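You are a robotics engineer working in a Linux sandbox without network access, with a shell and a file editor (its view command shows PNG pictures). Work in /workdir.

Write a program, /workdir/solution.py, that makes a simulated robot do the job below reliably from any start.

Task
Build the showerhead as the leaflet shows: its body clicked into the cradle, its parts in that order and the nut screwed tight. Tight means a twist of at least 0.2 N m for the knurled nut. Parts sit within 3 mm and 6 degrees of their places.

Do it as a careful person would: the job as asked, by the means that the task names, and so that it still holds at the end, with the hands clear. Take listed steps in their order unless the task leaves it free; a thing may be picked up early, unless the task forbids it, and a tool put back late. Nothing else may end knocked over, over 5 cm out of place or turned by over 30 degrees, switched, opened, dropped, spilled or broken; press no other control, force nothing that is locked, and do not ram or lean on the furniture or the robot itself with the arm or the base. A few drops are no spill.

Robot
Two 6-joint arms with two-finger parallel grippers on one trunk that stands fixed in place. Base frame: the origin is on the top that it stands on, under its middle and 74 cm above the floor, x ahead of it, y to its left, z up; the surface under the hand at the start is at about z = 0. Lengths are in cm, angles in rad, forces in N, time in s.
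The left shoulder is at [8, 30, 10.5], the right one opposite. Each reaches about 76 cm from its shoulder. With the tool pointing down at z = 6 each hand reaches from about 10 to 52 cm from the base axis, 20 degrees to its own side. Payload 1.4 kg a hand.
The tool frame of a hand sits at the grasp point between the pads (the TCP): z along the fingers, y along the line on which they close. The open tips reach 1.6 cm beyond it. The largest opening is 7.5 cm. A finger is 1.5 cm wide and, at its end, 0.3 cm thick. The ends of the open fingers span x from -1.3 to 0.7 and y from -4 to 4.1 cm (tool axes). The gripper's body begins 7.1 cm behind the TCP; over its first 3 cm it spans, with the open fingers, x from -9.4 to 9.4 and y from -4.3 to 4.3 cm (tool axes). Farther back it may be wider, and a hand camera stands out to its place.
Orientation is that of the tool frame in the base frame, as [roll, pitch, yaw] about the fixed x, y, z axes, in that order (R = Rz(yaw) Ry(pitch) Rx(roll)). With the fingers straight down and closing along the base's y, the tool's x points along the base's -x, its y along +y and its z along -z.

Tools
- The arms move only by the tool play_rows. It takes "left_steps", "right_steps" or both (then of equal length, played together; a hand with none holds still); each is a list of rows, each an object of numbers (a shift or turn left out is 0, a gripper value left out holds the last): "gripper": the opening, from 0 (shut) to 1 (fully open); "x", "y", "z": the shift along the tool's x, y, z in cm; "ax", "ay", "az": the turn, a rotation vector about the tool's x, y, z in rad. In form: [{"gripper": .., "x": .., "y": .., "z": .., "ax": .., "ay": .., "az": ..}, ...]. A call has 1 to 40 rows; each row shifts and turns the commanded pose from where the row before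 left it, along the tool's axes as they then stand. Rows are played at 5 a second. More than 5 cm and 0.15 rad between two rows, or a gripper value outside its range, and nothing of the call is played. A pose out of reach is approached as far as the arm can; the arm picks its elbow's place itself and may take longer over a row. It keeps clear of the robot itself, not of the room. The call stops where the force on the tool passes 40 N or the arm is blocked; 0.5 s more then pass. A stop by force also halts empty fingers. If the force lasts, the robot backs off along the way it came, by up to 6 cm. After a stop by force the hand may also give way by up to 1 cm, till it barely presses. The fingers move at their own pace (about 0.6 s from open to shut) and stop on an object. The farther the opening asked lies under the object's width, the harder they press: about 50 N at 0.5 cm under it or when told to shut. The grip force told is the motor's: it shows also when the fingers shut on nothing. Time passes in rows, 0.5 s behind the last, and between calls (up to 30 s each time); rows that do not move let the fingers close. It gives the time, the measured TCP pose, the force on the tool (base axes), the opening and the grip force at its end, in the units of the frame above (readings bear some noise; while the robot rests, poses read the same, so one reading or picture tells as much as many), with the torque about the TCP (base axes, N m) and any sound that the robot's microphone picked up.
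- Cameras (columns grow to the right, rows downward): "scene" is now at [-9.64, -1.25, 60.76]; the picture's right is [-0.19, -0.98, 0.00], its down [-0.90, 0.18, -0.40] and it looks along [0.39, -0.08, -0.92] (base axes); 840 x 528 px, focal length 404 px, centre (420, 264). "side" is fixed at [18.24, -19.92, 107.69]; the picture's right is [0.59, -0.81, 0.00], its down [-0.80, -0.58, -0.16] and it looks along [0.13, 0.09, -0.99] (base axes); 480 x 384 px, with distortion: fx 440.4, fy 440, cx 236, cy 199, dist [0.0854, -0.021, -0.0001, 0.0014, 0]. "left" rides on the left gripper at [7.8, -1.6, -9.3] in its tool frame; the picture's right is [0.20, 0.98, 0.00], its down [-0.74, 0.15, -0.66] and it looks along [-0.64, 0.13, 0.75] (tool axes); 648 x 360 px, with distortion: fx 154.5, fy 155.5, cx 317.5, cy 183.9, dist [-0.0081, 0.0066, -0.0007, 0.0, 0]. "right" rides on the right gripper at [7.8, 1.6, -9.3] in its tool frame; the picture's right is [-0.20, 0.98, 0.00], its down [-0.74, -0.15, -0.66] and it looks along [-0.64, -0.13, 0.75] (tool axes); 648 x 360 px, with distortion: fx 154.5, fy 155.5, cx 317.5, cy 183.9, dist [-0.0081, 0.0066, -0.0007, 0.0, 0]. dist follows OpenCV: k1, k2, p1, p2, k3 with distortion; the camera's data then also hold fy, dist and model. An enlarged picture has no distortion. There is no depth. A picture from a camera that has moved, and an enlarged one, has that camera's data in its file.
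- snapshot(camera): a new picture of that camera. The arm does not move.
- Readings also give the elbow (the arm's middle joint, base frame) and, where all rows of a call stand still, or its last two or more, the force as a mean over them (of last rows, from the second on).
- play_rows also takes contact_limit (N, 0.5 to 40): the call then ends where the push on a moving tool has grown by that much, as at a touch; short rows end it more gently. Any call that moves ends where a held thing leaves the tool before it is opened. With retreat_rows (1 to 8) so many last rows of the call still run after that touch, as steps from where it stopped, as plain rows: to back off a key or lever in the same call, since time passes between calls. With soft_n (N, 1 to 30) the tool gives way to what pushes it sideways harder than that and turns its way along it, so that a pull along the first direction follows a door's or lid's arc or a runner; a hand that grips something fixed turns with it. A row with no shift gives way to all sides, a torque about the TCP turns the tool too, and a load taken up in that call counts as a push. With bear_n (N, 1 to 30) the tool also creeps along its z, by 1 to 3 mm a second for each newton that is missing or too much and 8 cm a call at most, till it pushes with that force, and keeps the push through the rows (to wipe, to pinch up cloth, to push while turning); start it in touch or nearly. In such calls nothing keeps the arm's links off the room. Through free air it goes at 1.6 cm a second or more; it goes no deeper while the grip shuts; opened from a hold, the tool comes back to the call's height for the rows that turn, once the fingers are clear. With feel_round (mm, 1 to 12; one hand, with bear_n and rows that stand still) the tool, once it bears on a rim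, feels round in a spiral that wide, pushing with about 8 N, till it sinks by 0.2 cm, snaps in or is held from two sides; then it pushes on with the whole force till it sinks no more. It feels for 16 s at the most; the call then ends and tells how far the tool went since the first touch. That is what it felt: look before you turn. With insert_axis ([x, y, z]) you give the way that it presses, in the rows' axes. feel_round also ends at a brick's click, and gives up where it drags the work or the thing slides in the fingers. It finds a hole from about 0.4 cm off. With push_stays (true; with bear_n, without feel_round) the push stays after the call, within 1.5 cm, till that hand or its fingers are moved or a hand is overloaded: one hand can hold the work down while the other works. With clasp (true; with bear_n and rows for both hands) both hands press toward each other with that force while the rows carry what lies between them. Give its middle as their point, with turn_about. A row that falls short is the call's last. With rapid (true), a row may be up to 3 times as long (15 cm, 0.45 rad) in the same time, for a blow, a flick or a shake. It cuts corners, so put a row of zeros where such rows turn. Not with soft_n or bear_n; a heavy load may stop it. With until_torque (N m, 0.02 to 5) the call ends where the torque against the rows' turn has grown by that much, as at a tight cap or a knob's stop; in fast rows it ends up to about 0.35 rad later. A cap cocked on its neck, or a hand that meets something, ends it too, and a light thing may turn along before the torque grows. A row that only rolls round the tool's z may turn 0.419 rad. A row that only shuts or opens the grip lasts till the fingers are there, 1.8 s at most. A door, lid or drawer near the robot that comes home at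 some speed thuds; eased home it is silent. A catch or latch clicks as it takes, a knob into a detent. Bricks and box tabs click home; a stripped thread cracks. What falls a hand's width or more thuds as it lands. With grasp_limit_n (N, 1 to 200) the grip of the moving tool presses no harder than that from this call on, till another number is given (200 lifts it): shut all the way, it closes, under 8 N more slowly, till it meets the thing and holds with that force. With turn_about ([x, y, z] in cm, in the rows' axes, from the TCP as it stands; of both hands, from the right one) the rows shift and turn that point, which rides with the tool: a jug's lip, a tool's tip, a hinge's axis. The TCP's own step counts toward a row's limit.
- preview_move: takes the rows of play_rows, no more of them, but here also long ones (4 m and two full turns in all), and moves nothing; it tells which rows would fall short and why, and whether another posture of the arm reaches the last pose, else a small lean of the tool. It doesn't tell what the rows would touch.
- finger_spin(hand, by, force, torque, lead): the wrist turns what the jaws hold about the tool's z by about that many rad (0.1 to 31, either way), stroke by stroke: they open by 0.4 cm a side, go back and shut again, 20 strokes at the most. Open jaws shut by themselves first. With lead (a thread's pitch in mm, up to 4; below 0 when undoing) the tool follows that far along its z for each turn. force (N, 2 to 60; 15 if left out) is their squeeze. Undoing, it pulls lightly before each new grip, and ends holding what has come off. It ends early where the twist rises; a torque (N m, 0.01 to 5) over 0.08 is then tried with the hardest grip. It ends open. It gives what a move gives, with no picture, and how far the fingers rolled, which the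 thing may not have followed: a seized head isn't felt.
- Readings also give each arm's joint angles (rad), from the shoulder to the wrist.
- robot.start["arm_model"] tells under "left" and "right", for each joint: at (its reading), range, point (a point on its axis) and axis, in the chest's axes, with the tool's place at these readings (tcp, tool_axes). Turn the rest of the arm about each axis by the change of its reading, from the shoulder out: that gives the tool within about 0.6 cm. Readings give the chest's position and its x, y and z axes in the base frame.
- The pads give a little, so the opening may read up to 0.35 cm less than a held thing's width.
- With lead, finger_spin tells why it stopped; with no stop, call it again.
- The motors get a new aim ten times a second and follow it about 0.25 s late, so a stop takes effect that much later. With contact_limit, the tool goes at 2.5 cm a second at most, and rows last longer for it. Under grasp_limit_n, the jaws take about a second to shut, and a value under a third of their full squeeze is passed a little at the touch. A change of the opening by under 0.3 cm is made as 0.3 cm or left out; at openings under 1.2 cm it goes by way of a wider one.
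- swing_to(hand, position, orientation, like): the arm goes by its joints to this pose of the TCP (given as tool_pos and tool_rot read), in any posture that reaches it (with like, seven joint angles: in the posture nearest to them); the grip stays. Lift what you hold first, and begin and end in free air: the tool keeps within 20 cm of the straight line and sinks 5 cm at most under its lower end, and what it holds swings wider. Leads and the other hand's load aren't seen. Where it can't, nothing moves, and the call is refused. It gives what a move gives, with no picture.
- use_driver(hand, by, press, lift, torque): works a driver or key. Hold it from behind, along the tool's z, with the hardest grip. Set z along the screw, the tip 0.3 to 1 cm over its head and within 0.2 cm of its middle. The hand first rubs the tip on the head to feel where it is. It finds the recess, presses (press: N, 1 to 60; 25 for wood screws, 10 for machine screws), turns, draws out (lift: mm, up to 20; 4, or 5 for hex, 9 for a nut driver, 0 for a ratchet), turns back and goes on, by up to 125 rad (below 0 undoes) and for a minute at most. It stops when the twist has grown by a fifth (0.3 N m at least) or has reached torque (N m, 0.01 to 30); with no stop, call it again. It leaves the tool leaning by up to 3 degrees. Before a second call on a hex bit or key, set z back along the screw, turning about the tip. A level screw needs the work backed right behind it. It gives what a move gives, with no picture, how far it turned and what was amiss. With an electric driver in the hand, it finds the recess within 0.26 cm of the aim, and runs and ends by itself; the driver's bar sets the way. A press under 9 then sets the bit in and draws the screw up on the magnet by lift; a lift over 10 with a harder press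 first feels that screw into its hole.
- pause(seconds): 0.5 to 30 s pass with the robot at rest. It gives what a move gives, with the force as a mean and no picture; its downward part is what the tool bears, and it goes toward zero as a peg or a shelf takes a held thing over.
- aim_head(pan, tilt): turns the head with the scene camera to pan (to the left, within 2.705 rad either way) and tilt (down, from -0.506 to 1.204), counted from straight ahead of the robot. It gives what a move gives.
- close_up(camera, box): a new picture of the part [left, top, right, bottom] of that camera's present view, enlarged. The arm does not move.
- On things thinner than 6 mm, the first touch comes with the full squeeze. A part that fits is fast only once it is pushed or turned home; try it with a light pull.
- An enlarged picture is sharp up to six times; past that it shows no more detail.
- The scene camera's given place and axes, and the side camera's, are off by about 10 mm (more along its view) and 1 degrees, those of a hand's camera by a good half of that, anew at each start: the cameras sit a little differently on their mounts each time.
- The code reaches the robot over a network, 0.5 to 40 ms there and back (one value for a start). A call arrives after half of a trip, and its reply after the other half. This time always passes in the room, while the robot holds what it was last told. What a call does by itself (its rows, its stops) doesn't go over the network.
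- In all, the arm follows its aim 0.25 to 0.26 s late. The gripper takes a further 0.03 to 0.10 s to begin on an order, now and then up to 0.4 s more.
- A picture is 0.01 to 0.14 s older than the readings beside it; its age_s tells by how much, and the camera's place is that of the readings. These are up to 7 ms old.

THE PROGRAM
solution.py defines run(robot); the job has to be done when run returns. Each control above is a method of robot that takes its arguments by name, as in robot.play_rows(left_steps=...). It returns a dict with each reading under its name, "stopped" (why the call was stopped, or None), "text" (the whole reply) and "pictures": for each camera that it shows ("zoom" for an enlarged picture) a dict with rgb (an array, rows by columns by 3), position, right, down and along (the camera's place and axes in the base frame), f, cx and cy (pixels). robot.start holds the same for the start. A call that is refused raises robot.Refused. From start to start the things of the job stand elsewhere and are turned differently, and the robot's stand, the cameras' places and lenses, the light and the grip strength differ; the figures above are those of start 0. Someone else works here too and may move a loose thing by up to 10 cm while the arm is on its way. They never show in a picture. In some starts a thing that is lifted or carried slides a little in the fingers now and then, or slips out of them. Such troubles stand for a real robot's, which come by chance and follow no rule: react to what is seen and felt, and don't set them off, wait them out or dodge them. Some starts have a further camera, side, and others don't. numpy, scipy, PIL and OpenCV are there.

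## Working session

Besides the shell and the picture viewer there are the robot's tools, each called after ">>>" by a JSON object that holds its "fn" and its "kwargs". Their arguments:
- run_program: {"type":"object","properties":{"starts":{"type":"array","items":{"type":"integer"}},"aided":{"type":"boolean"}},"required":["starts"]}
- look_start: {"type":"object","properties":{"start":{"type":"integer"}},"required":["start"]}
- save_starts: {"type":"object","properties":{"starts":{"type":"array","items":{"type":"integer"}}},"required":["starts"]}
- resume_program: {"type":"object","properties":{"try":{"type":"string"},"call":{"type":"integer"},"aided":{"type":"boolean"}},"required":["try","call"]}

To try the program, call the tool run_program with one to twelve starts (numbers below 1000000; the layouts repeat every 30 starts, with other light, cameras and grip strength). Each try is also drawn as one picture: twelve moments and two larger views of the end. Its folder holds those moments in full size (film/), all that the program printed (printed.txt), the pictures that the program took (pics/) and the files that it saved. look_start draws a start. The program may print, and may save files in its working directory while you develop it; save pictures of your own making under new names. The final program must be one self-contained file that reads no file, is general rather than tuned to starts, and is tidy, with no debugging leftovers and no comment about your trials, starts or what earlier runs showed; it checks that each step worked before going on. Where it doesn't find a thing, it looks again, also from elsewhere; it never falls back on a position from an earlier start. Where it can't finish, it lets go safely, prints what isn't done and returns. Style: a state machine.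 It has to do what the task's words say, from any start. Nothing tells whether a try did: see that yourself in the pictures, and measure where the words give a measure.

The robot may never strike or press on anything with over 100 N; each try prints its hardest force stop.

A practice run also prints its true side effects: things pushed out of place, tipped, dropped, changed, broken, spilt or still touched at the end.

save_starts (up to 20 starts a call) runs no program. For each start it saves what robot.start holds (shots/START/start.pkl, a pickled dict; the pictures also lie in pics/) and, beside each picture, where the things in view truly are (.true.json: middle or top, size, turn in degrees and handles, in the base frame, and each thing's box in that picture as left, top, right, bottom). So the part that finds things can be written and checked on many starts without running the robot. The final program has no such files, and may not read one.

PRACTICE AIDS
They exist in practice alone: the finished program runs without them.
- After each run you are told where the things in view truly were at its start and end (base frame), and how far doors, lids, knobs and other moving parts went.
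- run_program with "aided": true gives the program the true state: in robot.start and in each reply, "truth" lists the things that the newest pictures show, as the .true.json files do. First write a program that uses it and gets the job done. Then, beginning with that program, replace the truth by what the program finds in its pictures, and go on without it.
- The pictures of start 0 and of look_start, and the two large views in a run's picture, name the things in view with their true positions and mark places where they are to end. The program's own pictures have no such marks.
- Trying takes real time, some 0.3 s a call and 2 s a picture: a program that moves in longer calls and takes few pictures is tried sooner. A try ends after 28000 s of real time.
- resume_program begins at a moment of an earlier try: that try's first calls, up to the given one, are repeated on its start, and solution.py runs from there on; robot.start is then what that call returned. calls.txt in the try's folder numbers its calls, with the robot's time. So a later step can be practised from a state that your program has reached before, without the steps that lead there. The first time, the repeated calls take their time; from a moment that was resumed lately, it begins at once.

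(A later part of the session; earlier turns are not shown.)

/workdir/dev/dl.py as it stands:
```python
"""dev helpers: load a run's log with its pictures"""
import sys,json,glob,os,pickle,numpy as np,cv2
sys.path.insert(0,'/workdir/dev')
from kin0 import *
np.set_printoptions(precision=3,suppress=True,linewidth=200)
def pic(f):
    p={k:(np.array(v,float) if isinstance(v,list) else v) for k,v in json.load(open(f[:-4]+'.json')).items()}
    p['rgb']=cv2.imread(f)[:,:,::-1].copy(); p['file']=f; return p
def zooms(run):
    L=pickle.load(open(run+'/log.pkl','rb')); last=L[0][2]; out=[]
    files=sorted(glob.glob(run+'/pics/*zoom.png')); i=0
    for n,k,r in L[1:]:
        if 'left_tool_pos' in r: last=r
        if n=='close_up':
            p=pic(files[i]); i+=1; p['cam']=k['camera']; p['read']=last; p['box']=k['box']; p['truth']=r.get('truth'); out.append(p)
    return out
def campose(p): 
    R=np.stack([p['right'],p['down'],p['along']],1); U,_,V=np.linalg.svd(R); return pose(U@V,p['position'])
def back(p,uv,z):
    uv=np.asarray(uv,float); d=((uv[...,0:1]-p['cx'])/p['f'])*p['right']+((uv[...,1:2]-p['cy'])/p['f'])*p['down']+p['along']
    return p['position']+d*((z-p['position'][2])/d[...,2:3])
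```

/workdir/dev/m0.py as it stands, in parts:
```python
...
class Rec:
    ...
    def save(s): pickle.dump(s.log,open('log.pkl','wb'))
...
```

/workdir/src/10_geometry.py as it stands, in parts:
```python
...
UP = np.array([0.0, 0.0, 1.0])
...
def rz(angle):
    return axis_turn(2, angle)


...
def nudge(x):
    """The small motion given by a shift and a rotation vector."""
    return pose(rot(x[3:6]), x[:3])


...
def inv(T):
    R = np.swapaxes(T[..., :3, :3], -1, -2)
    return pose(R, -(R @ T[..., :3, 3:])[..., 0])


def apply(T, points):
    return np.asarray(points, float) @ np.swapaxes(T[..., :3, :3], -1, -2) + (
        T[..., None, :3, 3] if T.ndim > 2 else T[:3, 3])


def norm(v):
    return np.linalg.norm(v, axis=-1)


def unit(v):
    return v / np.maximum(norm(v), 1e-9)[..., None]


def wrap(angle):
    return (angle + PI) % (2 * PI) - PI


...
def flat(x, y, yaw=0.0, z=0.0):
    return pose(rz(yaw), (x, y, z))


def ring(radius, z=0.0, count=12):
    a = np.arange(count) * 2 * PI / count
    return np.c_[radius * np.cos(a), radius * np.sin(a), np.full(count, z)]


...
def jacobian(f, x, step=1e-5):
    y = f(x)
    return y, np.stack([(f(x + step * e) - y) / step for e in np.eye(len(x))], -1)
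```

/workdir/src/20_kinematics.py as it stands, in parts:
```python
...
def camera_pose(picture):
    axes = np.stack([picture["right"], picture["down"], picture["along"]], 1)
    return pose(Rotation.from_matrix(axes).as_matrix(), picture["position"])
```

View /workdir/tmp/a.png

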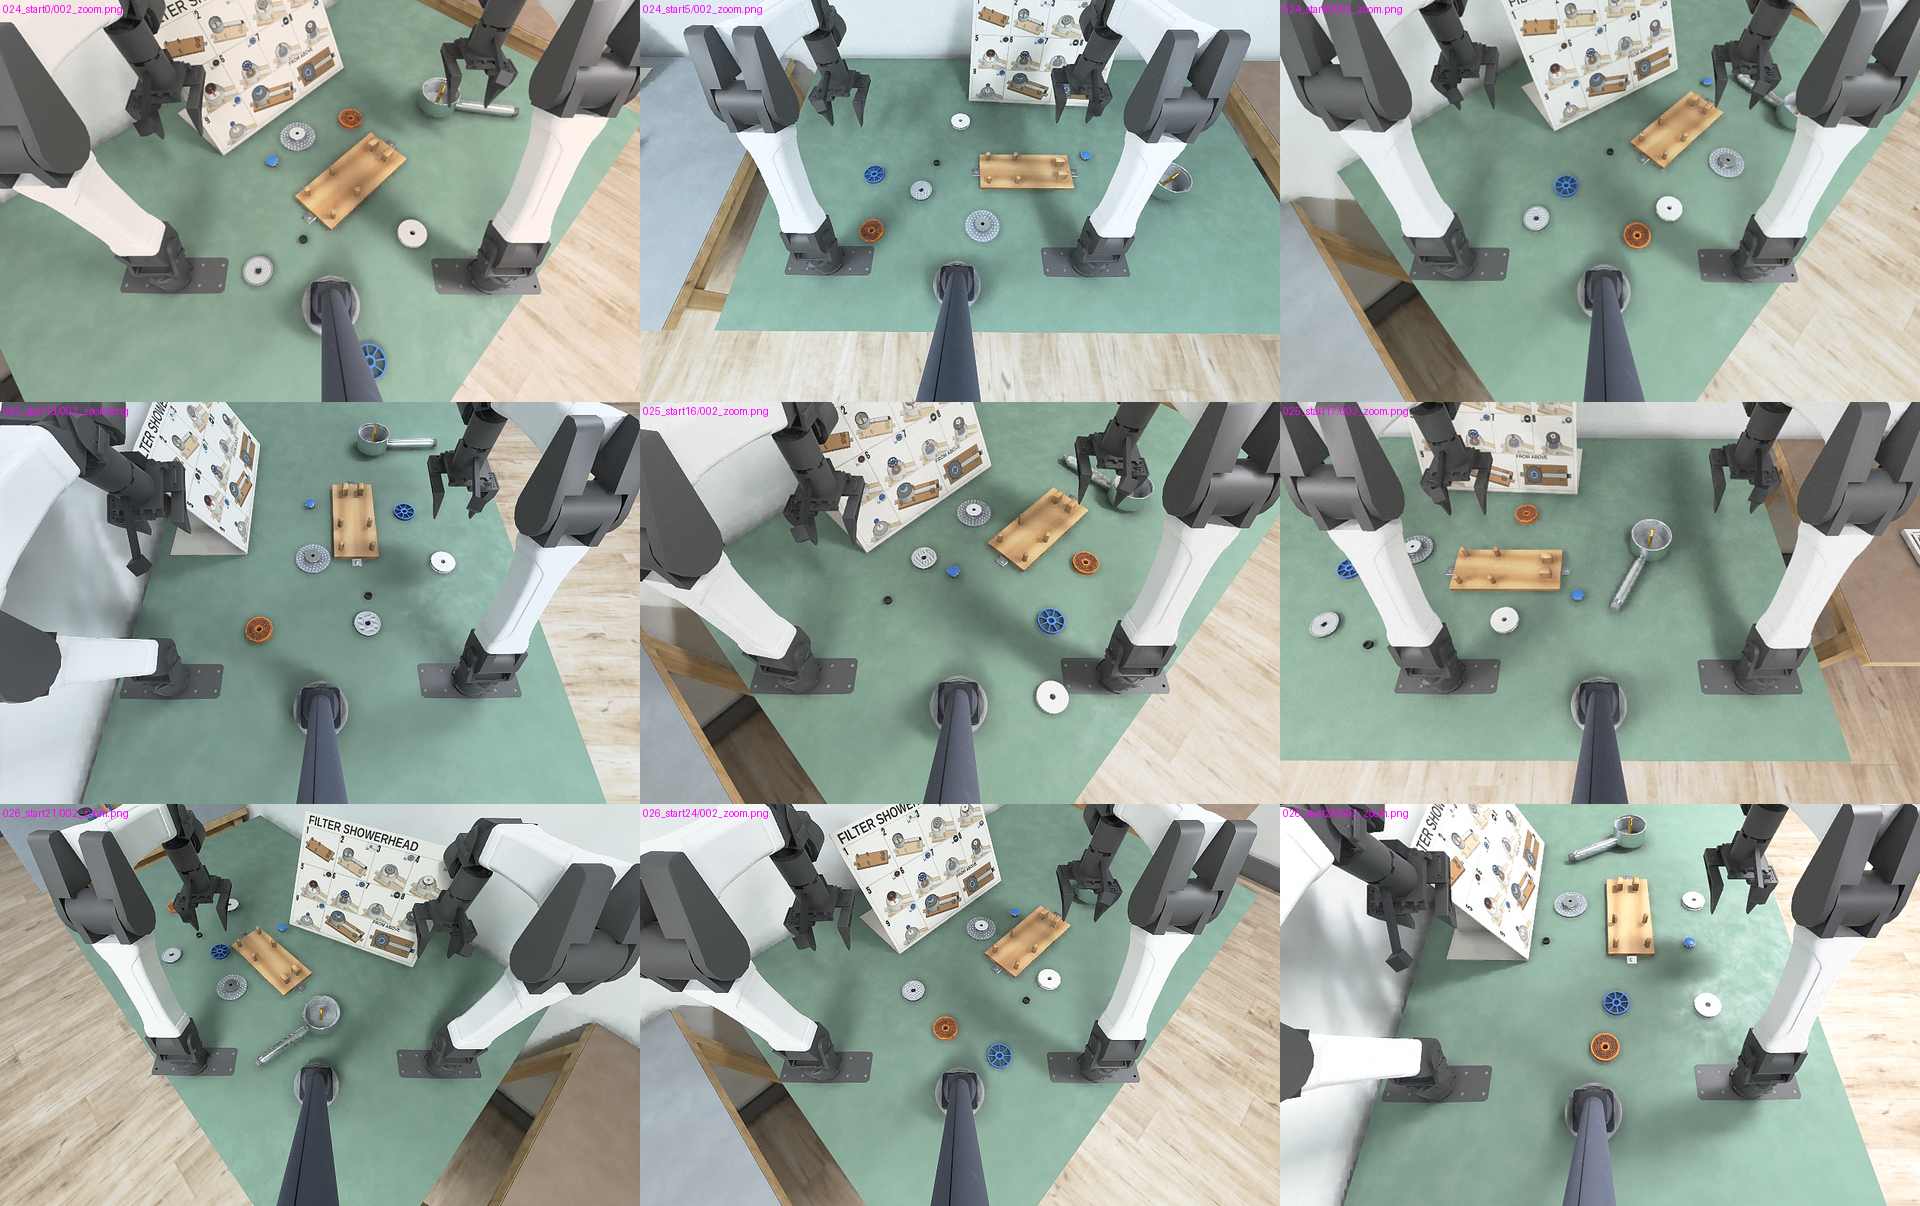

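```bash
cd /workdir; cat > dev/sv.py <<'E'
"""load the survey sweeps"""
import sys,glob,pickle,numpy as np,cv2,json
sys.path.insert(0,'/workdir/dev')
import dl
def sweep(s):
    r=glob.glob(f'/workdir/runs/02[456]_start{s}')[0]; Z=dl.zooms(r)
    start=pickle.load(open(f'/workdir/shots/{s}/start.pkl','rb')); T={}
    for f in glob.glob(f'/workdir/shots/{s}/pics/*.true.json'):
        for t in json.load(open(f))['things']: T[t['name'].split()[-1]]=t
    for p in Z:
        for t in p['truth']: T[t['name'].split()[-1]]=t
    return start,[p for p in Z if p['box']==[0,0,840,528]],[p for p in Z if p['box']!=[0,0,840,528]],T
E
python - <<'E'
import sys; sys.path.insert(0,'dev')
from sv import *
from PIL import Image
rows={k:[] for k in ('strainer','filter','cartridge','rotor','seal','plate','nut','body')}
for s in range(0,30,2):
    start,F,Z,T=sweep(s)
    for k in rows:
        best=None
        for p in Z:
            C=dl.campose(p); c=np.linalg.inv(C)@np.r_[T[k]['centre'],1]; u=np.array([p['cx'],p['cy']])+p['f']*c[:2]/c[2]; h,w=p['rgb'].shape[:2]
            d=np.hypot(u[0]-w/2,u[1]-h/2)
            if c[2]>0 and(best is None or d<best[0]): best=(d,p,u,p['f']/c[2])
        d,p,u,sc=best; R=(13 if k=='body' else 6)*sc; M=np.array([[64/R,0,64-u[0]*64/R],[0,64/R,64-u[1]*64/R]])
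        rows[k].append(cv2.warpAffine(cv2.GaussianBlur(p['rgb'],(0,0),.4*R/64),M,(128,128)))
Image.fromarray(np.vstack([np.hstack(r) for r in rows.values()])).save('tmp/a.png')
for s in (0,1,2,21):
    start,F,Z,T=sweep(s); p=F[0]; print({k:v for k,v in p.items() if k not in('rgb','read','truth')})
print(start['pictures'].keys(),{k:v for k,v in start['pictures']['left'].items() if k!='rgb'})
E
```

```text
{'position': array([-9.01, -0.01, 61.16]), 'right': array([-0.002, -1.   ,  0.   ]), 'down': array([-0.891,  0.001, -0.453]), 'along': array([ 0.453, -0.001, -0.891]), 'f': 403.9, 'cx': 420.0, 'cy': 264.0, 'age_s': 0.032, 'file': '/workdir/runs/024_start0/pics/002_zoom.png', 'cam': 'scene', 'box': [0, 0, 840, 528]}
{'position': array([-8.99,  0.  , 61.18]), 'right': array([ 0.001, -1.   ,  0.   ]), 'down': array([-0.89 , -0.001, -0.456]), 'along': array([ 0.456,  0.   , -0.89 ]), 'f': 355.0, 'cx': 420.0, 'cy': 264.0, 'age_s': 0.093, 'file': '/workdir/runs/024_start1/pics/002_zoom.png', 'cam': 'scene', 'box': [0, 0, 840, 528]}
{'position': array([-9.01,  0.01, 61.16]), 'right': array([ 0.001, -1.   ,  0.   ]), 'down': array([-0.892, -0.001, -0.453]), 'along': array([ 0.453,  0.001, -0.892]), 'f': 391.7, 'cx': 420.0, 'cy': 264.0, 'age_s': 0.038, 'file': '/workdir/runs/024_start2/pics/002_zoom.png', 'cam': 'scene', 'box': [0, 0, 840, 528]}
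{'position': array([-8.99, -0.01, 61.18]), 'right': array([-0.001, -1.   ,  0.   ]), 'down': array([-0.891,  0.001, -0.455]), 'along': array([ 0.455, -0.001, -0.891]), 'f': 315.1, 'cx': 420.0, 'cy': 264.0, 'age_s': 0.079, 'file': '/workdir/runs/026_start21/pics/002_zoom.png', 'cam': 'scene', 'box': [0, 0, 840, 528]}
dict_keys(['scene', 'right', 'left', 'side']) {'position': array([32.14, 27.82, 21.05]), 'right': array([-0.209,  0.978, -0.016]), 'down': array([0.744, 0.17 , 0.646]), 'along': array([ 0.634,  0.123, -0.763]), 'f': 154.5, 'cx': 317.5, 'cy': 183.9, 'fy': 155.5, 'dist': array([-0.008,  0.007, -0.001,  0.   ,  0.   ]), 'model': 'radial', 'age_s': 0.085}
```

View /workdir/tmp/a.png

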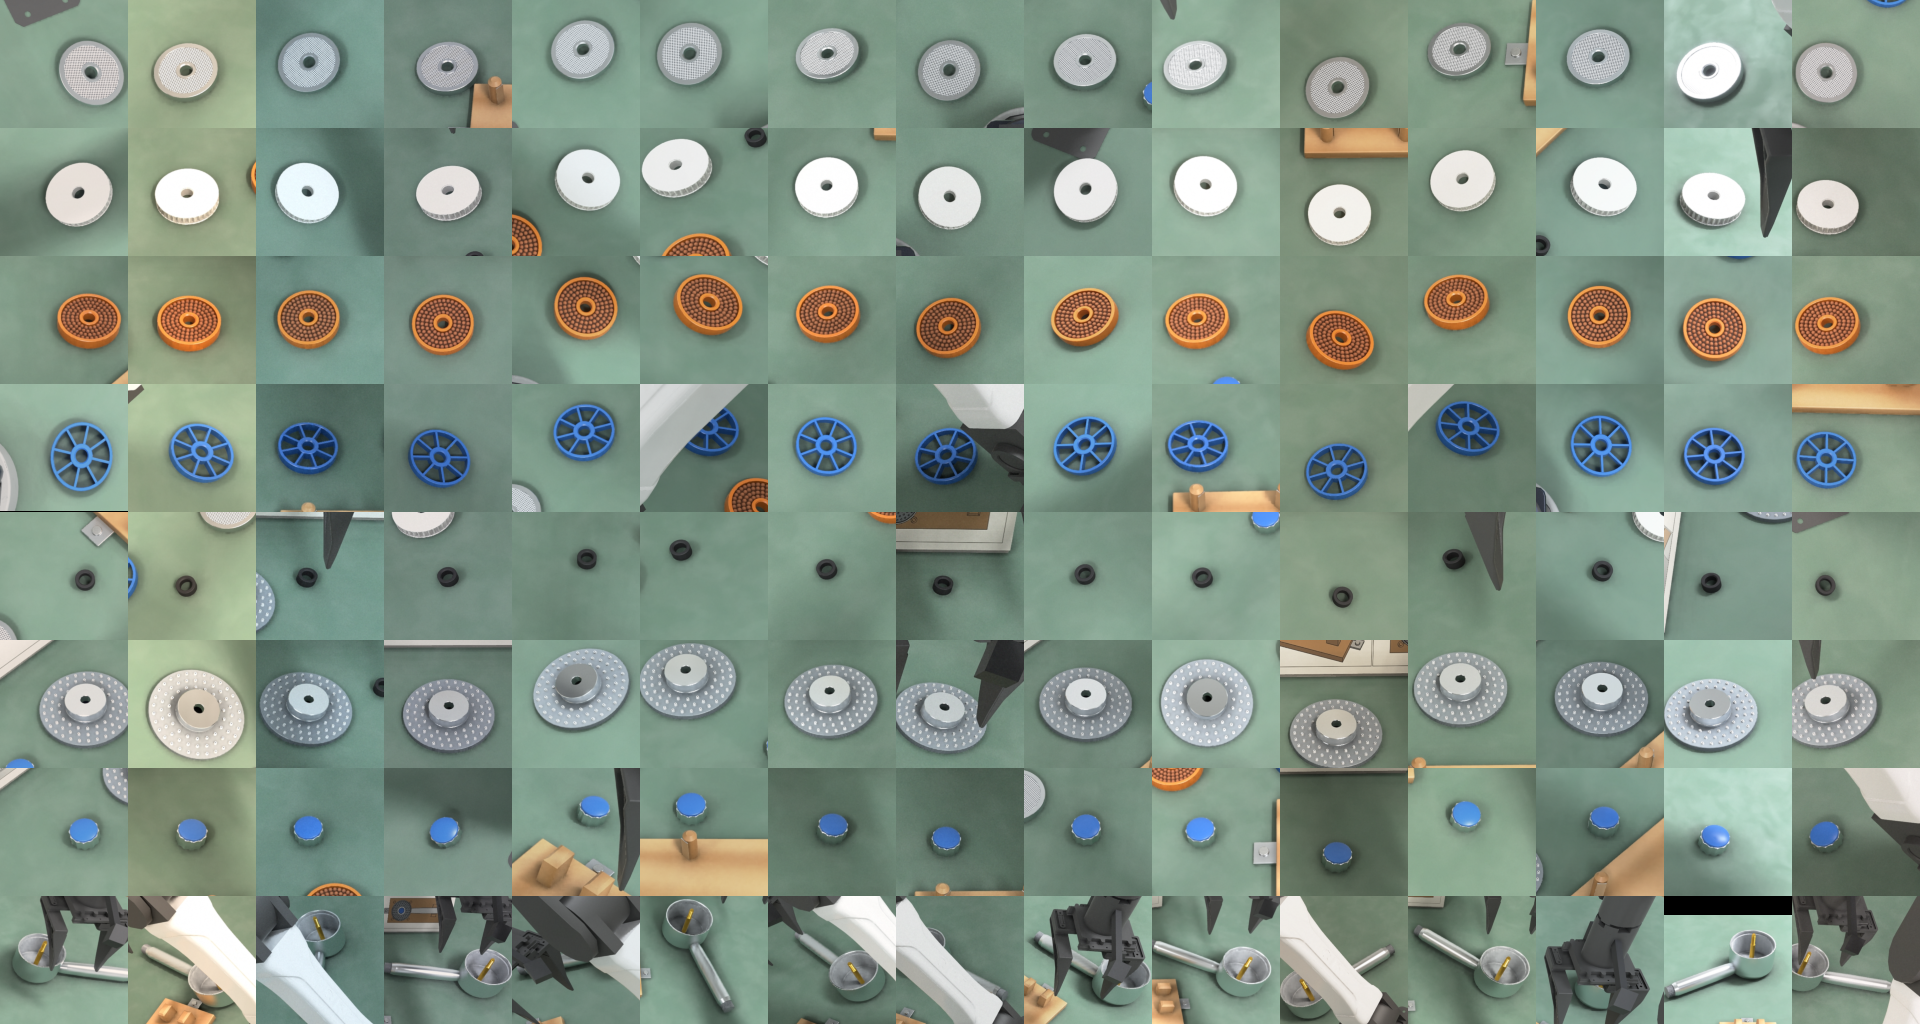

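```bash
cd /workdir; cat > src/30_things.py <<'E'
# ------------------------------------------------------------------ things
# A thing's frame has its origin under the spindle's axis, at the thing's foot.
# For the body and the cradle, x runs along the handle.

def patch(x0, x1, y0, y1, step=0.25):
    x, y = np.meshgrid(np.arange(x0, x1 + 1e-6, step), np.arange(y0, y1 + 1e-6, step))
    return np.c_[x.ravel(), y.ravel()]


def annulus(inner, outer):
    points = patch(-6.5, 6.5, -6.5, 6.5)
    return points[(norm(points) >= inner) & (norm(points) <= outer)]


def round_outline(eye, profile, tint, count=72):
    """Outline of a turned shape seen from eye: points, tangents, outward normals."""
    radius, z = np.array(profile).T
    out = ring(1.0, count=count)
    widest = np.arctan2(radius - (out @ eye)[:, None], eye[2] - z).argmax(1)
    return out * radius[widest, None] + z[widest, None] * UP, np.cross(UP, out), out, tint


def rod_outline(eye, a, b, radius, out, tint, count=12):
    """The side of a rod (or rounded edge) from a to b that faces roughly along out."""
    points = np.linspace(a, b, count)
    along = np.tile(unit(np.subtract(b, a)), (count, 1))
    normal = unit(np.cross(points - eye, along))
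    normal *= np.sign(normal @ out)[:, None]
    return points + radius * normal, along, normal, tint


@dataclass(frozen=True)
class Part:
    """A round part that goes on the spindle."""
    name: str
    tint: str
    profile: tuple  # radius and height of the circles that bound its tinted surface
    radius: float
    height: float
    seat: float  # height of its foot over the bench once it is in place
    width: float  # where the pads take it
    pad: float  # height of the pads over its foot
    squeeze: float  # N
    push: float  # N that bring it home

    def layers(self):
        radius, z = np.array(self.profile).T
        return [(z.max(), self.tint, annulus(0.3 * radius.max(), 0.9 * radius.max())),
                (self.height / 2, "bench", annulus(self.radius + 0.5, self.radius + 1.2))]

    def outline(self, eye):
        return [round_outline(eye, self.profile, self.tint)]


class Body(Part):
    """The cup with its handle. It is held by its spindle."""
    RIM, TIP, HANDLE = 5.05, 7.0, (4.7, 19.9, 2.3, 1.3)  # handle: from, to, height, radius

    def layers(self):
        return [(self.RIM, "metal", annulus(0, 4.2)), (self.RIM, "bench", annulus(5.2, 6.2)),
                (self.TIP - 1.0, "gold", annulus(0, 0.3))]

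    def outline(self, eye):
        across = np.cross(UP, eye)
        return super().outline(eye) + [
            rod_outline(eye, (0, 0, low), (0, 0, high), radius, side * across, "gold", 8)
            for low, high, radius in ((1.5, 5.0, 0.49), (5.5, 6.7, 0.4)) for side in (-1, 1)]


class Cradle:
    """A wooden board with four pegs round the cup and two blocks for the handle."""
    name = "cradle"
    LO, HI, ROUNDING = np.array([-5.99, -5.535, 0]), np.array([19.07, 5.535, 1.21]), (0.2, 0.16)
    MIDDLE, PEG, PEG_TOP = 6.54, 3.8, 4.0

    def layers(self):
        (x0, y0, _), (x1, y1, z) = self.LO, self.HI
        around = patch(x0 - 2, x1 + 2, y0 - 2, y1 + 2, 0.5)
        outside = (abs(around - (self.MIDDLE, 0)) > (self.HI - self.LO)[:2] / 2 + 0.7).any(1)
        return [(z, "wood", patch(x0, x1, y0, y1, 0.5)), (z / 2, "bench", around[outside])]

    def outline(self, eye):
        sides = []
        for axis, (sign, bound) in itertools.product((0, 1), ((-1, self.LO), (1, self.HI))):
            top = sign * (eye[axis] - bound[axis]) < 0
            radius = self.ROUNDING[int(top)]
            ends = np.array([self.LO + 0.6, self.HI - 0.6])
            ends[:, axis] = bound[axis] - sign * radius
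            ends[:, 2] = self.HI[2] - radius if top else radius
            out = sign * np.eye(3)[axis] + (UP if top else -UP)
            sides.append(rod_outline(eye, *ends, radius, out, "wood", (20, 40)[axis]))
        return sides


class Leaflet:
    """A slanted sheet on a stand. It faces along -y."""
    name = "leaflet"
    HALF, FRONT, BACK, TOP = 21.0, -9.65, 9.65, (3.75, 26.5)

    def face(self, x, z):
        return np.array([x, self.FRONT + (self.TOP[0] - self.FRONT) * z / self.TOP[1], z])

    def layers(self):
        rows = [(z, "paper", patch(-20.5, 20.5, *[self.face(0, z)[1]] * 2)) for z in (1.0, 6.0)]
        ends = patch(22, 24, self.FRONT - 1, self.FRONT + 1)
        return rows + [(0.0, "bench", patch(-20.5, 20.5, self.FRONT - 2, self.FRONT - 1)),
                       (0.0, "bench", np.r_[ends, ends * (-1, 1)])]

    def outline(self, eye):
        return [rod_outline(eye, self.face(-20, 0.1), self.face(20, 0.1), 0, -UP, "paper", 40)] + [
            rod_outline(eye, self.face(x, 1), self.face(x, 12), 0, (x, 0, 0), "paper")
            for x in (-self.HALF, self.HALF)]


CRADLE, LEAFLET = Cradle(), Leaflet()
BODY = Body("body", "metal", ((4.68, 5.05),), 4.68, 7.0, 1.2, 0.98, 4.4, 200, 30)
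STRAINER = Part("strainer", "grey", ((2.9, 0.1), (2.9, 0.4)), 2.9, 0.8, 1.9, 5.8, 0.7, 25, 8)
FILTER = Part("filter", "grey", ((2.9, 0), (2.9, 1.0)), 2.9, 1.0, 2.7, 5.8, 0.75, 20, 8)
CARTRIDGE = Part("cartridge", "orange", ((2.9, 0), (2.9, 1.0)), 2.9, 1.0, 3.7, 5.8, 0.75, 25, 8)
ROTOR = Part("rotor", "blue", ((2.8, 0), (2.8, 0.8)), 2.8, 0.8, 4.7, 5.6, 0.7, 25, 8)
SEAL = Part("seal", "dark", ((0.9, 0), (0.9, 0.8)), 0.9, 0.8, 5.65, 1.8, 0.7, 4, 28)
PLATE = Part("plate", "grey", ((4.35, 0), (4.35, 0.5)), 4.35, 1.6, 5.7, 3.8, 1.35, 25, 8)
NUT = Part("nut", "blue", ((1.28, 1.3), (0.9, 1.42)), 1.4, 1.45, 7.3, 2.8, 1.05, 40, 0)
STEPS = (BODY, STRAINER, FILTER, CARTRIDGE, ROTOR, SEAL, PLATE, NUT)


E
cat > src/40_vision.py <<'E'
# ------------------------------------------------------------------ vision

BENCH_COLOUR = np.array([0.82, 1.0, 0.90])


def ramp(x, zero, one):
    return np.clip((x - zero) / (one - zero), 0, 1)


def tint_of(rgb, tint):
    """How much white-balanced colours are of the named tint, from 0 to 1."""
    r, g, b = np.moveaxis(rgb, -1, 0)
    total = r + g + b + 30
    green, warm, red = (g - 0.6 * r - 0.4 * b) / total, (r - b) / total, (r - g) / total
    if tint == "bench":
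        return ramp(green, 0.014, 0.032) * ramp(abs(warm + 0.03), 0.12, 0.07)
    if tint == "wood":
        return ramp(red, 0.01, 0.04) * ramp(warm, 0.05, 0.1)
    if tint == "orange":
        return ramp(red, 0.1, 0.15)
    if tint == "blue":
        return ramp(warm, -0.09, -0.16)
    if tint == "gold":
        return ramp((g - b) / total, 0.14, 0.21) * ramp(red, 0.17, 0.13)
    neutral = ramp(green, 0.032, 0.014) * ramp(abs(warm), 0.11, 0.07)
    if tint == "dark":
        return neutral * ramp(total, 330, 240)
    others = {"metal": "gold", "paper": "wood"}
    return np.maximum(neutral, tint_of(rgb, others[tint])) if tint in others else neutral


# Colour differences that mark a tint's edge whatever the shadows do.
EDGE_SIGNALS = {"wood": (1, -1, 0), "orange": (1, -1, 0), "blue": (-0.5, -0.5, 1), "gold": (0.5, 0.5, -1)}


def white_balance(picture):
    """Channel gains that give the bench its known colour."""
    rgb = cv2.blur(picture["rgb"], (5, 5))[::3, ::3].reshape(-1, 3).astype(np.float32) + 1
    rgb = rgb[(rgb[:, 1] > 60) & (rgb[:, 1] < 235)]
    chroma = rgb / rgb[:, 1:2]
    bench = chroma[chroma[:, 0] + chroma[:, 2] < 1.84]
    for _ in range(3):
        colour = np.median(bench if len(bench) else [BENCH_COLOUR], 0)
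        bench = chroma[norm(chroma - colour) < 0.05]
    return (BENCH_COLOUR / colour).astype(np.float32)


@dataclass
class Fit:
    """A thing's pose as one picture shows it."""
    pose: np.ndarray
    share: float  # of its outline that was found
    information: np.ndarray  # on small motions in the thing's frame, without the prior


class View:
    """An undistorted picture and the camera's pose in the world."""

    def __init__(self, picture, camera, gains):
        self.rgb = cv2.GaussianBlur(picture["rgb"].astype(np.float32), (0, 0), 0.8) * gains
        self.camera, self.f = camera, picture["f"]
        self.centre = np.array([picture["cx"], picture["cy"]]) - 0.5
        self.open = np.ones(self.rgb.shape[:2], np.float32)

    def project(self, points):
        local = apply(inv(self.camera), points)
        pixels = self.centre + self.f * local[..., :2] / np.maximum(local[..., 2:], 1.0)
        return np.where(local[..., 2:] > 1.0, pixels, -1e4)

    def scale(self, point):
        """Pixels to the centimetre at a point."""
        return self.f / max(apply(inv(self.camera), point)[2], 1.0)

    def sample(self, image, pixels):
        pixels = np.atleast_2d(np.clip(pixels, -1e4, 1e4).astype(np.float32))
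        return cv2.remap(image, pixels.reshape(len(pixels), -1, 2), None, cv2.INTER_LINEAR).reshape(
            pixels.shape[:-1] + image.shape[2:])

    def hide(self, centres, radii):
        """Leave out what lies behind these spheres."""
        for centre, radius in zip(centres, radii):
            if self.scale(centre) * radius < self.f:
                cv2.circle(self.open, tuple(int(v) for v in self.project(centre)),
                           int(1.1 * self.scale(centre) * radius), 0, -1)

    def tinted(self, points, tint, unseen=0.0):
        """The tint at world points; unseen where they are hidden or out of the picture."""
        pixels = self.project(points)
        seen = self.sample(self.open, pixels)
        return seen * tint_of(self.sample(self.rgb, pixels), tint) + (1 - seen) * unseen

    def spot(self, thing, centre, reach, yaws=(0.0,), z=0.0, count=3):
        """The best matches (score, pose) of a level thing within reach of centre."""
        layers = thing.layers()
        size = max(norm(points).max() for *_, points in layers)
        cell = 0.25 if size < 10 else 0.5
        border, half = int(size / cell) + 1, int(reach / cell)
        line = np.arange(-half - border, half + border + 1) * cell
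        grid = np.stack(np.meshgrid(line + centre[0], line + centre[1], [z]), -1)[:, :, 0]
        scores = np.ones((len(yaws),) + grid.shape[:2], np.float32)
        for height, tint, points in layers:
            layer = self.tinted(grid + height * UP, tint, 0.3).astype(np.float32)
            for score, yaw in zip(scores, yaws):
                kernel = np.zeros((2 * border + 1,) * 2, np.float32)
                columns, rows = np.rint(points @ rz(yaw)[:2, :2].T / cell).astype(int).T + border
                kernel[rows, columns] = 1
                score *= cv2.filter2D(layer, -1, kernel / kernel.sum())
        inner = np.s_[border:-border, border:-border]
        grid, best, turn = grid[inner], scores.max(0)[inner], scores.argmax(0)[inner]
        matches = []
        for _ in range(count):
            at = np.unravel_index(best.argmax(), best.shape)
            matches.append((float(best[at]), flat(*grid[at][:2], yaws[turn[at]], z)))
            best[norm(grid - grid[at]) < max(size, 3.0)] = 0
        return matches

    def _seek_edges(self, pixels, normals, reach, tint):
        """How far along each normal the tint's edge lies; NaN where there is none."""
        gap, steps = 6, int(2 * reach) + 1
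        line = np.arange(-steps - gap, steps + gap + 1) / 2
        where = pixels[:, None] + line[:, None] * normals[:, None]
        colours, seen = self.sample(self.rgb, where), self.sample(self.open, where) > 0.99
        change = colours[:, gap - 1:-gap - 1] - colours[:, gap + 1:1 - gap]
        slope = change @ np.float32(EDGE_SIGNALS[tint]) if tint in EDGE_SIGNALS else norm(change)
        inside = tint_of(colours, tint)
        before, behind = inside[:, :-2 * gap], inside[:, 2 * gap:]
        worth = np.sqrt(np.maximum(slope, 0)) * before * (1.2 - behind) * (slope > 2.5) * (before > 0.4)
        worth *= seen[:, :-2 * gap] * seen[:, 2 * gap:] * np.exp(-0.5 * (line[gap:-gap] / reach) ** 2)
        peaks = worth[:, 1:-1] * (slope[:, 1:-1] >= slope[:, :-2]) * (slope[:, 1:-1] > slope[:, 2:])
        rows, at = np.arange(len(pixels)), peaks.argmax(1)
        a, b, c = (slope[rows, at + i] for i in range(3))
        offsets = (at + 1 - steps + 0.5 * (a - c) / np.minimum(a - 2 * b + c, -1e-6)) / 2
        return np.where(peaks[rows, at] > 0, offsets, np.nan), behind[rows, at + 1] < 0.6

    def fit(self, thing, guess, spread, reach):
        """Fits a thing's outline. spread is the guess's doubt (shift and turn, in the
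        thing's frame), reach how far off (cm) the edges are first looked for."""
        motion, prior = np.zeros(6), np.diag(1 / np.maximum(spread, 1e-5) ** 2)
        for shrink in (1, 0.7, 0.45, 0.3, 0.15, 0.1):
            T = guess @ nudge(motion)
            span = np.clip(reach * shrink * self.scale(T[:3, 3]), 2.5, 60)
            found = []
            for points, along, out, tint in thing.outline(apply(inv(T), self.camera[:3, 3])):
                pixels, ahead, outside = (self.project(apply(T, points + 0.01 * d)) for d in (0, along, out))
                normals = unit(ahead - pixels)[:, ::-1] * (-1, 1)
                normals *= np.sign(((outside - pixels) * normals).sum(1))[:, None]
                found.append((points, pixels, normals, *self._seek_edges(pixels, normals, span, tint)))
            points, pixels, normals, offsets, clean = map(np.concatenate, zip(*found))
            hit = np.isfinite(offsets)
            errors, J = jacobian(lambda x: ((self.project(apply(guess @ nudge(x), points)) - pixels)
                                            * normals).sum(1)[hit] - offsets[hit], motion)
            step, tolerance = np.zeros(6), max(0.6, span / 5)
            for widen in (3, 2, 1, 1, 1):
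                weights = np.where(clean[hit], 1, 0.4) / (1 + ((errors + J @ step) / (tolerance * widen)) ** 2) ** 2
                information = J.T * weights @ J / (2 * tolerance) ** 2
                step = -np.linalg.solve(information + prior,
                                        J.T * weights @ errors / (2 * tolerance) ** 2 + prior @ motion)
            motion = motion + step
        close = abs(errors + J @ step) < max(1.2, 0.05 * self.scale(T[:3, 3]))
        return Fit(guess @ nudge(motion), (close * np.where(clean[hit], 1, 0.5)).sum() / len(hit), information)

    def roughness(self, points):
        """Fine contrast along paths of close points, relative to their brightness."""
        grey = self.sample(self.rgb, self.project(points)).mean(-1)
        return np.median(abs(grey - cv2.blur(grey, (9, 1)))) / (grey.mean() + 1)

    def handle_yaw(self, T, turns):
        """The turn about z that lays the body's handle on its bright streak, and the score."""
        start, end, height, radius = BODY.HANDLE
        x = np.linspace(start + 2, end - 3, 16)[:, None, None]
        scores = []
        for turn in turns:
            turned = T @ flat(0, 0, turn)
            eye = apply(inv(turned), self.camera[:3, 3]) - height * UP
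            slant = np.arctan2(eye[1], eye[2])
            angles = slant / 2 + np.linspace(-0.65, 0.65, 7)
            streak = radius * np.c_[0 * angles, np.sin(angles), np.cos(angles)]
            beside = np.outer([-2.4, -1.8, 1.8, 2.4], [0, np.cos(slant), -np.sin(slant)])
            on, off = (self.tinted(apply(turned, x * (1, 0, 0) + height * UP + offsets), "grey", 0.4).mean()
                       for offsets in (streak, beside))
            scores.append(on * (1 - off))
        scores = np.array(scores)
        best = (scores > 0.93 * scores.max()) & (abs(wrap(turns - turns[scores.argmax()])) < 0.2)
        return np.angle(np.exp(1j * turns[best]).sum()), scores.max()


E
cat > dev/lib.py <<'E'
import glob,sys
sys.path.insert(0,'/workdir/dev')
from sv import *
for f in sorted(glob.glob('/workdir/src/*.py')): exec(compile(open(f).read(),f,'exec'))
np.set_printoptions(precision=2,suppress=True,linewidth=200)
def overlay(v,items,scale=1):
    im=np.clip(v.rgb*(.5+.5*v.open[...,None]),0,255).astype(np.uint8)[:,:,::-1].copy()
    if scale!=1: im=cv2.resize(im,None,fx=scale,fy=scale)
    for th,T in items:
        for P,*_ in th.outline(apply(inv(T),v.camera[:3,3])):
            for a in v.project(apply(T,P)):
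                if abs(a).max()<5000: cv2.circle(im,tuple(int(round(x)) for x in ((a+.5)*scale-.5)*8),9,(255,0,255),-1,cv2.LINE_AA,3)
    return im
def sheet(ims,out,cols,w):
    H=max(int(i.shape[0]*w/i.shape[1]) for i in ims); S=np.zeros((H*((len(ims)+cols-1)//cols),w*cols,3),np.uint8)
    for k,i in enumerate(ims):
        i=cv2.resize(i,(w,int(i.shape[0]*w/i.shape[1])),interpolation=cv2.INTER_AREA); S[k//cols*H:k//cols*H+i.shape[0],k%cols*w:k%cols*w+w]=i
    cv2.imwrite(out,S)
E
cat > dev/t1.py <<'E'
from lib import *
import time
for s in range(30):
    start,F,Z,T=sweep(s); g=white_balance(F[0]); t0=time.time()
    V=[View(p,camera_pose(p),g) for p in F]
    line=f'{s:2d} g{g[[0,2]]} '
    for part in STEPS:
        t=T[part.name]; c=np.array(t['centre'][:2])
        if part is BODY: c=c-7.6*np.array([np.cos(np.radians(t['yaw'])),np.sin(np.radians(t['yaw']))])
        M=[m for v in V[:3] for m in v.spot(part,(30,0),65,count=4)]
        good=max([sc for sc,P in M if norm(P[:2,3]-c)<4.5],default=0); bad=max([sc for sc,P in M if norm(P[:2,3]-c)>=4.5 and not(part in(STRAINER,FILTER) and min(norm(P[:2,3]-T[k]['centre'][:2]) for k in('strainer','filter'))<4.5)],default=0)
        line+=f'{part.name[:3]} {good:.2f}/{bad:.2f} '
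    print(line,'%.1f'%(time.time()-t0),flush=True)
E
python dev/t1.py
```

```text
 0 g[0.97 1.02] bod 0.29/0.08 str 1.00/0.62 fil 1.00/0.63 car 0.85/0.23 rot 0.62/0.28 sea 0.73/0.68 pla 1.00/0.70 nut 1.00/0.47  2.8
 1 g[1.07 0.93] bod 0.30/0.08 str 0.99/0.67 fil 0.99/0.69 car 0.99/0.18 rot 0.99/0.28 sea 0.52/0.65 pla 1.00/0.70 nut 1.00/0.60  2.4
 2 g[0.91 1.11] bod 0.17/0.10 str 1.00/0.59 fil 0.96/0.61 car 0.84/0.21 rot 0.89/0.28 sea 0.36/0.60 pla 1.00/0.70 nut 0.99/0.54  2.5
 3 g[1.02 0.96] bod 0.00/0.12 str 1.00/0.60 fil 1.00/0.61 car 0.99/0.16 rot 1.00/0.27 sea 0.49/0.66 pla 1.00/0.70 nut 1.00/0.57  2.5
 4 g[1.05 0.97] bod 0.00/0.14 str 1.00/0.64 fil 1.00/0.65 car 0.99/0.20 rot 1.00/0.30 sea 0.00/0.68 pla 1.00/0.70 nut 1.00/0.57  2.3
 5 g[1.06 0.97] bod 0.15/0.11 str 1.00/0.58 fil 0.98/0.60 car 0.97/0.16 rot 0.99/0.27 sea 0.53/0.69 pla 1.00/0.70 nut 0.99/0.60  2.4
 6 g[0.98 0.98] bod 0.18/0.08 str 0.96/0.66 fil 0.99/0.68 car 0.99/0.17 rot 0.89/0.29 sea 0.00/0.68 pla 1.00/0.73 nut 1.00/0.54  2.4
 7 g[0.99 1.01] bod 0.20/0.10 str 1.00/0.69 fil 1.00/0.69 car 0.89/0.24 rot 0.81/0.28 sea 0.68/0.74 pla 1.00/0.70 nut 1.00/0.54  2.4
 8 g[1.01 1.  ] bod 0.00/0.10 str 1.00/0.55 fil 1.00/0.57 car 0.99/0.16 rot 0.96/0.30 sea 0.71/0.76 pla 1.00/0.70 nut 0.94/0.54  2.4
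 9 g[1.03 1.01] bod 0.18/0.09 str 1.00/0.66 fil 1.00/0.68 car 0.99/0.16 rot 1.00/0.28 sea 0.69/0.67 pla 1.00/0.70 nut 1.00/0.57  2.3
10 g[1.01 1.01] bod 0.40/0.08 str 1.00/0.77 fil 0.86/0.77 car 0.79/0.16 rot 0.90/0.30 sea 0.43/0.69 pla 1.00/0.78 nut 1.00/0.55  2.4
11 g[0.99 1.03] bod 0.15/0.08 str 0.88/0.63 fil 1.00/0.86 car 0.88/0.18 rot 1.00/0.28 sea 0.55/0.66 pla 1.00/0.89 nut 0.99/0.58  2.3
12 g[0.99 1.01] bod 0.24/0.09 str 1.00/0.64 fil 1.00/0.65 car 0.92/0.23 rot 0.88/0.27 sea 0.61/0.70 pla 1.00/0.70 nut 0.98/0.54  2.3
13 g[1.02 0.97] bod 0.00/0.19 str 1.00/0.69 fil 1.00/0.70 car 0.99/0.20 rot 0.99/0.26 sea 0.83/0.67 pla 0.99/0.73 nut 0.98/0.59  2.3
14 g[1.   1.01] bod 0.00/0.08 str 1.00/0.60 fil 1.00/0.62 car 0.98/0.18 rot 0.96/0.28 sea 0.77/0.77 pla 0.95/0.70 nut 0.99/0.55  2.2
15 g[1.02 1.02] bod 0.33/0.10 str 1.00/0.64 fil 0.78/0.65 car 0.86/0.16 rot 0.69/0.28 sea 0.78/0.70 pla 0.98/0.70 nut 1.00/0.54  2.3
16 g[1.   1.01] bod 0.11/0.14 str 1.00/0.71 fil 0.91/0.72 car 0.93/0.16 rot 0.80/0.28 sea 0.62/0.69 pla 1.00/0.70 nut 1.00/0.53  2.4
17 g[0.99 1.  ] bod 0.34/0.08 str 1.00/0.56 fil 1.00/0.58 car 0.84/0.16 rot 1.00/0.29 sea 0.71/0.71 pla 0.62/0.71 nut 1.00/0.58  2.3
18 g[0.98 1.01] bod 0.11/0.09 str 1.00/0.60 fil 1.00/0.63 car 0.87/0.20 rot 1.00/0.30 sea 0.60/0.66 pla 1.00/0.70 nut 1.00/0.54  2.4
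19 g[0.97 1.  ] bod 0.23/0.14 str 1.00/0.61 fil 1.00/0.62 car 0.97/0.16 rot 0.96/0.27 sea 0.49/0.60 pla 1.00/0.72 nut 1.00/0.55  2.2
20 g[0.94 1.06] bod 0.34/0.08 str 1.00/0.66 fil 1.00/0.66 car 0.97/0.21 rot 0.90/0.26 sea 0.00/0.78 pla 1.00/0.70 nut 0.99/0.58  2.2
21 g[1.03 1.  ] bod 0.56/0.10 str 1.00/0.66 fil 0.75/0.66 car 0.16/0.16 rot 0.98/0.31 sea 0.00/0.71 pla 1.00/0.76 nut 0.99/0.58  2.2
22 g[0.98 1.05] bod 0.27/0.09 str 1.00/0.61 fil 0.99/0.63 car 0.77/0.16 rot 0.98/0.29 sea 0.00/0.73 pla 1.00/0.71 nut 1.00/0.57  2.2
23 g[0.96 1.02] bod 0.21/0.09 str 1.00/0.63 fil 1.00/0.64 car 0.93/0.16 rot 0.88/0.30 sea 0.65/0.69 pla 1.00/0.71 nut 1.00/0.55  2.3
24 g[1.01 0.99] bod 0.00/0.08 str 1.00/0.74 fil 0.99/0.74 car 0.98/0.16 rot 0.77/0.28 sea 0.82/0.71 pla 1.00/0.70 nut 0.98/0.54  2.3
25 g[0.93 1.07] bod 0.23/0.09 str 1.00/0.67 fil 1.00/0.67 car 0.99/0.20 rot 0.83/0.26 sea 0.77/0.68 pla 1.00/0.70 nut 0.96/0.53  2.4
26 g[0.99 0.98] bod 0.36/0.08 str 0.99/0.62 fil 0.96/0.64 car 0.93/0.16 rot 0.86/0.27 sea 0.72/0.67 pla 1.00/0.74 nut 0.96/0.56  2.5
27 g[1.   1.05] bod 0.33/0.22 str 1.00/0.66 fil 1.00/0.68 car 0.96/0.16 rot 0.99/0.27 sea 0.53/0.71 pla 1.00/0.70 nut 0.99/0.62  2.5
28 g[0.95 1.04] bod 0.32/0.22 str 1.00/1.00 fil 1.00/1.00 car 0.98/0.17 rot 0.87/0.27 sea 0.00/0.81 pla 0.99/0.99 nut 1.00/0.54  2.4
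29 g[1.04 0.96] bod 0.00/0.08 str 1.00/0.65 fil 1.00/0.65 car 0.99/0.17 rot 0.87/0.26 sea 0.75/0.78 pla 1.00/0.71 nut 1.00/0.55  2.5
```

```bash
cd /workdir; python - <<'E'
import pickle
d=pickle.load(open('tmp/self.pkl','rb')); print(type(d),len(d)); print(d[0] if isinstance(d,list) else [ (type(x),getattr(x,'shape',None)) for x in d])
E
grep -l self.pkl dev/*.py; grep -l preview_move dev/*.py; cat dev/e10.py | head -40; python - <<'E'
import pickle,numpy as np
for s in range(30):
    st=pickle.load(open(f'/workdir/shots/{s}/start.pkl','rb'))
    if s in(0,1,8,13,16,21,24,26): print(s,st['left_tool_pos'],st['left_joint angles'],st['right_tool_pos'],st['right_joint angles'],st['arm_model']['left']['point'][0])
E
```

```text
<class 'list'> 1500
(array([-1.33522752,  0.07095084,  0.58728706, -0.5447187 , -0.27243645,
       -1.97156743]), array([[ 0.94622738, -0.14906846, -0.28711032, 11.47846749],
       [-0.14264646, -0.98882688,  0.0432827 ,  4.72677625],
       [-0.29035449,  0.        , -0.95691916,  2.05403585],
       [ 0.        ,  0.        ,  0.        ,  1.        ]]), False)
dev/e1.py
dev/e9.py
def run(robot):
    robot=Rec(robot)
    try: go(robot)
    finally: robot.save()
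def pad(p,yaw,tilt): return tool(p,yaw,tilt)@shift(-.15,0,-1.05)
box=[350,170,450,260]; C=np.array([30.98,8.0])
def press(L,name,z0,z1,yaw,w=1.9,top=22):
    tip=lambda z:tool([*C,z],yaw)@shift(-.2,0,-1.6)
    L.joint(tip(9.),grip=w/7.5); L.settle(tip(9),.1); L.line(tip(z0+.3)); L.show('above')
    for i in range(30):
        L.play([L.k.inverse(shift(z=-.25 if i<8 else -.5)@L.C)],hold=2); L.show('press'); truth(robot_,name,box=box)
        if L.last['left_force'][2]>top: break
    L.line(tip(9.)); truth(robot_,name,box=box)
def go(robot):
    global robot_; robot_=robot
    L=Arm(robot,'left'); L.sync(); az=np.arctan2(C[1]-30,C[0]-6)
    press(L,'filter',5.6,3.7,az)
    for name,c,r,h,dy,tilt,zrel in (('cartridge',(15.27,-.19),2.9,1,0,0,4.7),('rotor',(48.8,32.77),2.8,.8,0,.2,4.9),('seal',(22.62,4.27),.9,.8,0,0,5.5),('plate',(46.21,10.94),1.9,1.6,0,.25,5.7)):
        print(name); a=np.arctan2(c[1]-30,c[0]-6); zp=.75 if name!='plate' else 1.3
        T=pad([*c,zp],a+dy,tilt); up=shift(z=9.5)@T; w=min(1,(2*r+1.6)/7.5)
        L.joint(up,grip=w); L.line(shift(z=2)@T); L.settle(shift(z=2)@T,.1); L.line(T,step=.5); L.settle(T,.1,3)
        L.grip(0,grasp_limit_n=8 if name=='seal' else 200); L.show('gripped'); L.zoom(c,r+1); tt=truth(robot,name)[name]; 
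        held=inv(L.T)@flat(*tt['centre'][:2],heading(L.T))
        L.line(up); at=lambda z:flat(*C,az+dy+PI,z)@inv(held)
        L.joint(at(9.8)); L.line(at(8.9),step=.3); L.settle(at(8.7),.06); truth(robot,name,box=box); L.zoom(C,5.5,(6,9))
        for z in (7.7,7,6.3,zrel):
            L.line(at(z),step=.3); L.show('z %.1f'%z); truth(robot,name,box=box)
        L.grip(min(1,(2*r+.7)/7.5)); L.show('open'); L.line(at(10.)); truth(robot,name,box=box); L.zoom(C,5.5,(6,9))
        press(L,name,truth(robot)[name]['foot_top_z'][1],0,az,w=1.3 if name=='seal' else 1.5,top=14)
        L.zoom(C,5.5,(6,9))
0 [30.65, 29.39, 13.32] [0.01, 0.077, 0.0, 1.714, 1.358, 1.555, 0.016] [39.81, -29.32, 12.08] [0.01, 0.452, 0.0, 1.288, 1.421, 1.555, 0.019] [6.0, 30.0, -4.09]
1 [39.8, 29.38, 11.34] [0.01, 0.438, 0.0, 1.337, 1.375, 1.559, 0.014] [39.76, -29.37, 12.19] [0.009, 0.449, 0.0, 1.288, 1.422, 1.555, 0.014] [6.0, 30.0, -4.09]
8 [39.76, 29.33, 11.24] [0.01, 0.438, 0.0, 1.339, 1.375, 1.559, 0.017] [39.73, -29.36, 12.12] [0.009, 0.45, 0.0, 1.288, 1.424, 1.555, 0.01] [6.0, 30.0, -4.09]
13 [30.88, 29.36, 17.83] [0.014, -0.365, 0.0, 1.943, 1.061, 1.56, 0.021] [39.79, -29.36, 12.16] [0.01, 0.452, 0.0, 1.286, 1.424, 1.559, 0.017] [6.0, 30.0, -4.09]
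16 [29.88, 24.23, 12.04] [0.194, 0.07, 0.0, 1.773, 1.306, 1.557, 0.188] [39.81, -29.37, 12.15] [0.009, 0.452, 0.0, 1.286, 1.422, 1.557, 0.019] [6.0, 30.0, -4.09]
21 [39.74, 29.29, 11.56] [0.01, 0.438, 0.0, 1.328, 1.384, 1.553, 0.017] [30.66, -29.34, 12.4] [0.014, 0.082, 0.0, 1.747, 1.326, 1.555, 0.019] [6.0, 30.0, -4.09]
24 [30.64, 29.3, 12.56] [0.012, 0.075, 0.0, 1.747, 1.326, 1.553, 0.017] [39.89, -29.31, 12.07] [0.01, 0.454, 0.0, 1.286, 1.421, 1.557, 0.017] [6.0, 30.0, -4.09]
26 [30.89, 29.33, 17.96] [0.014, -0.368, 0.0, 1.941, 1.059, 1.557, 0.021] [39.92, -29.34, 12.16] [0.01, 0.452, 0.0, 1.285, 1.419, 1.555, 0.016] [6.0, 30.0, -4.09]
```

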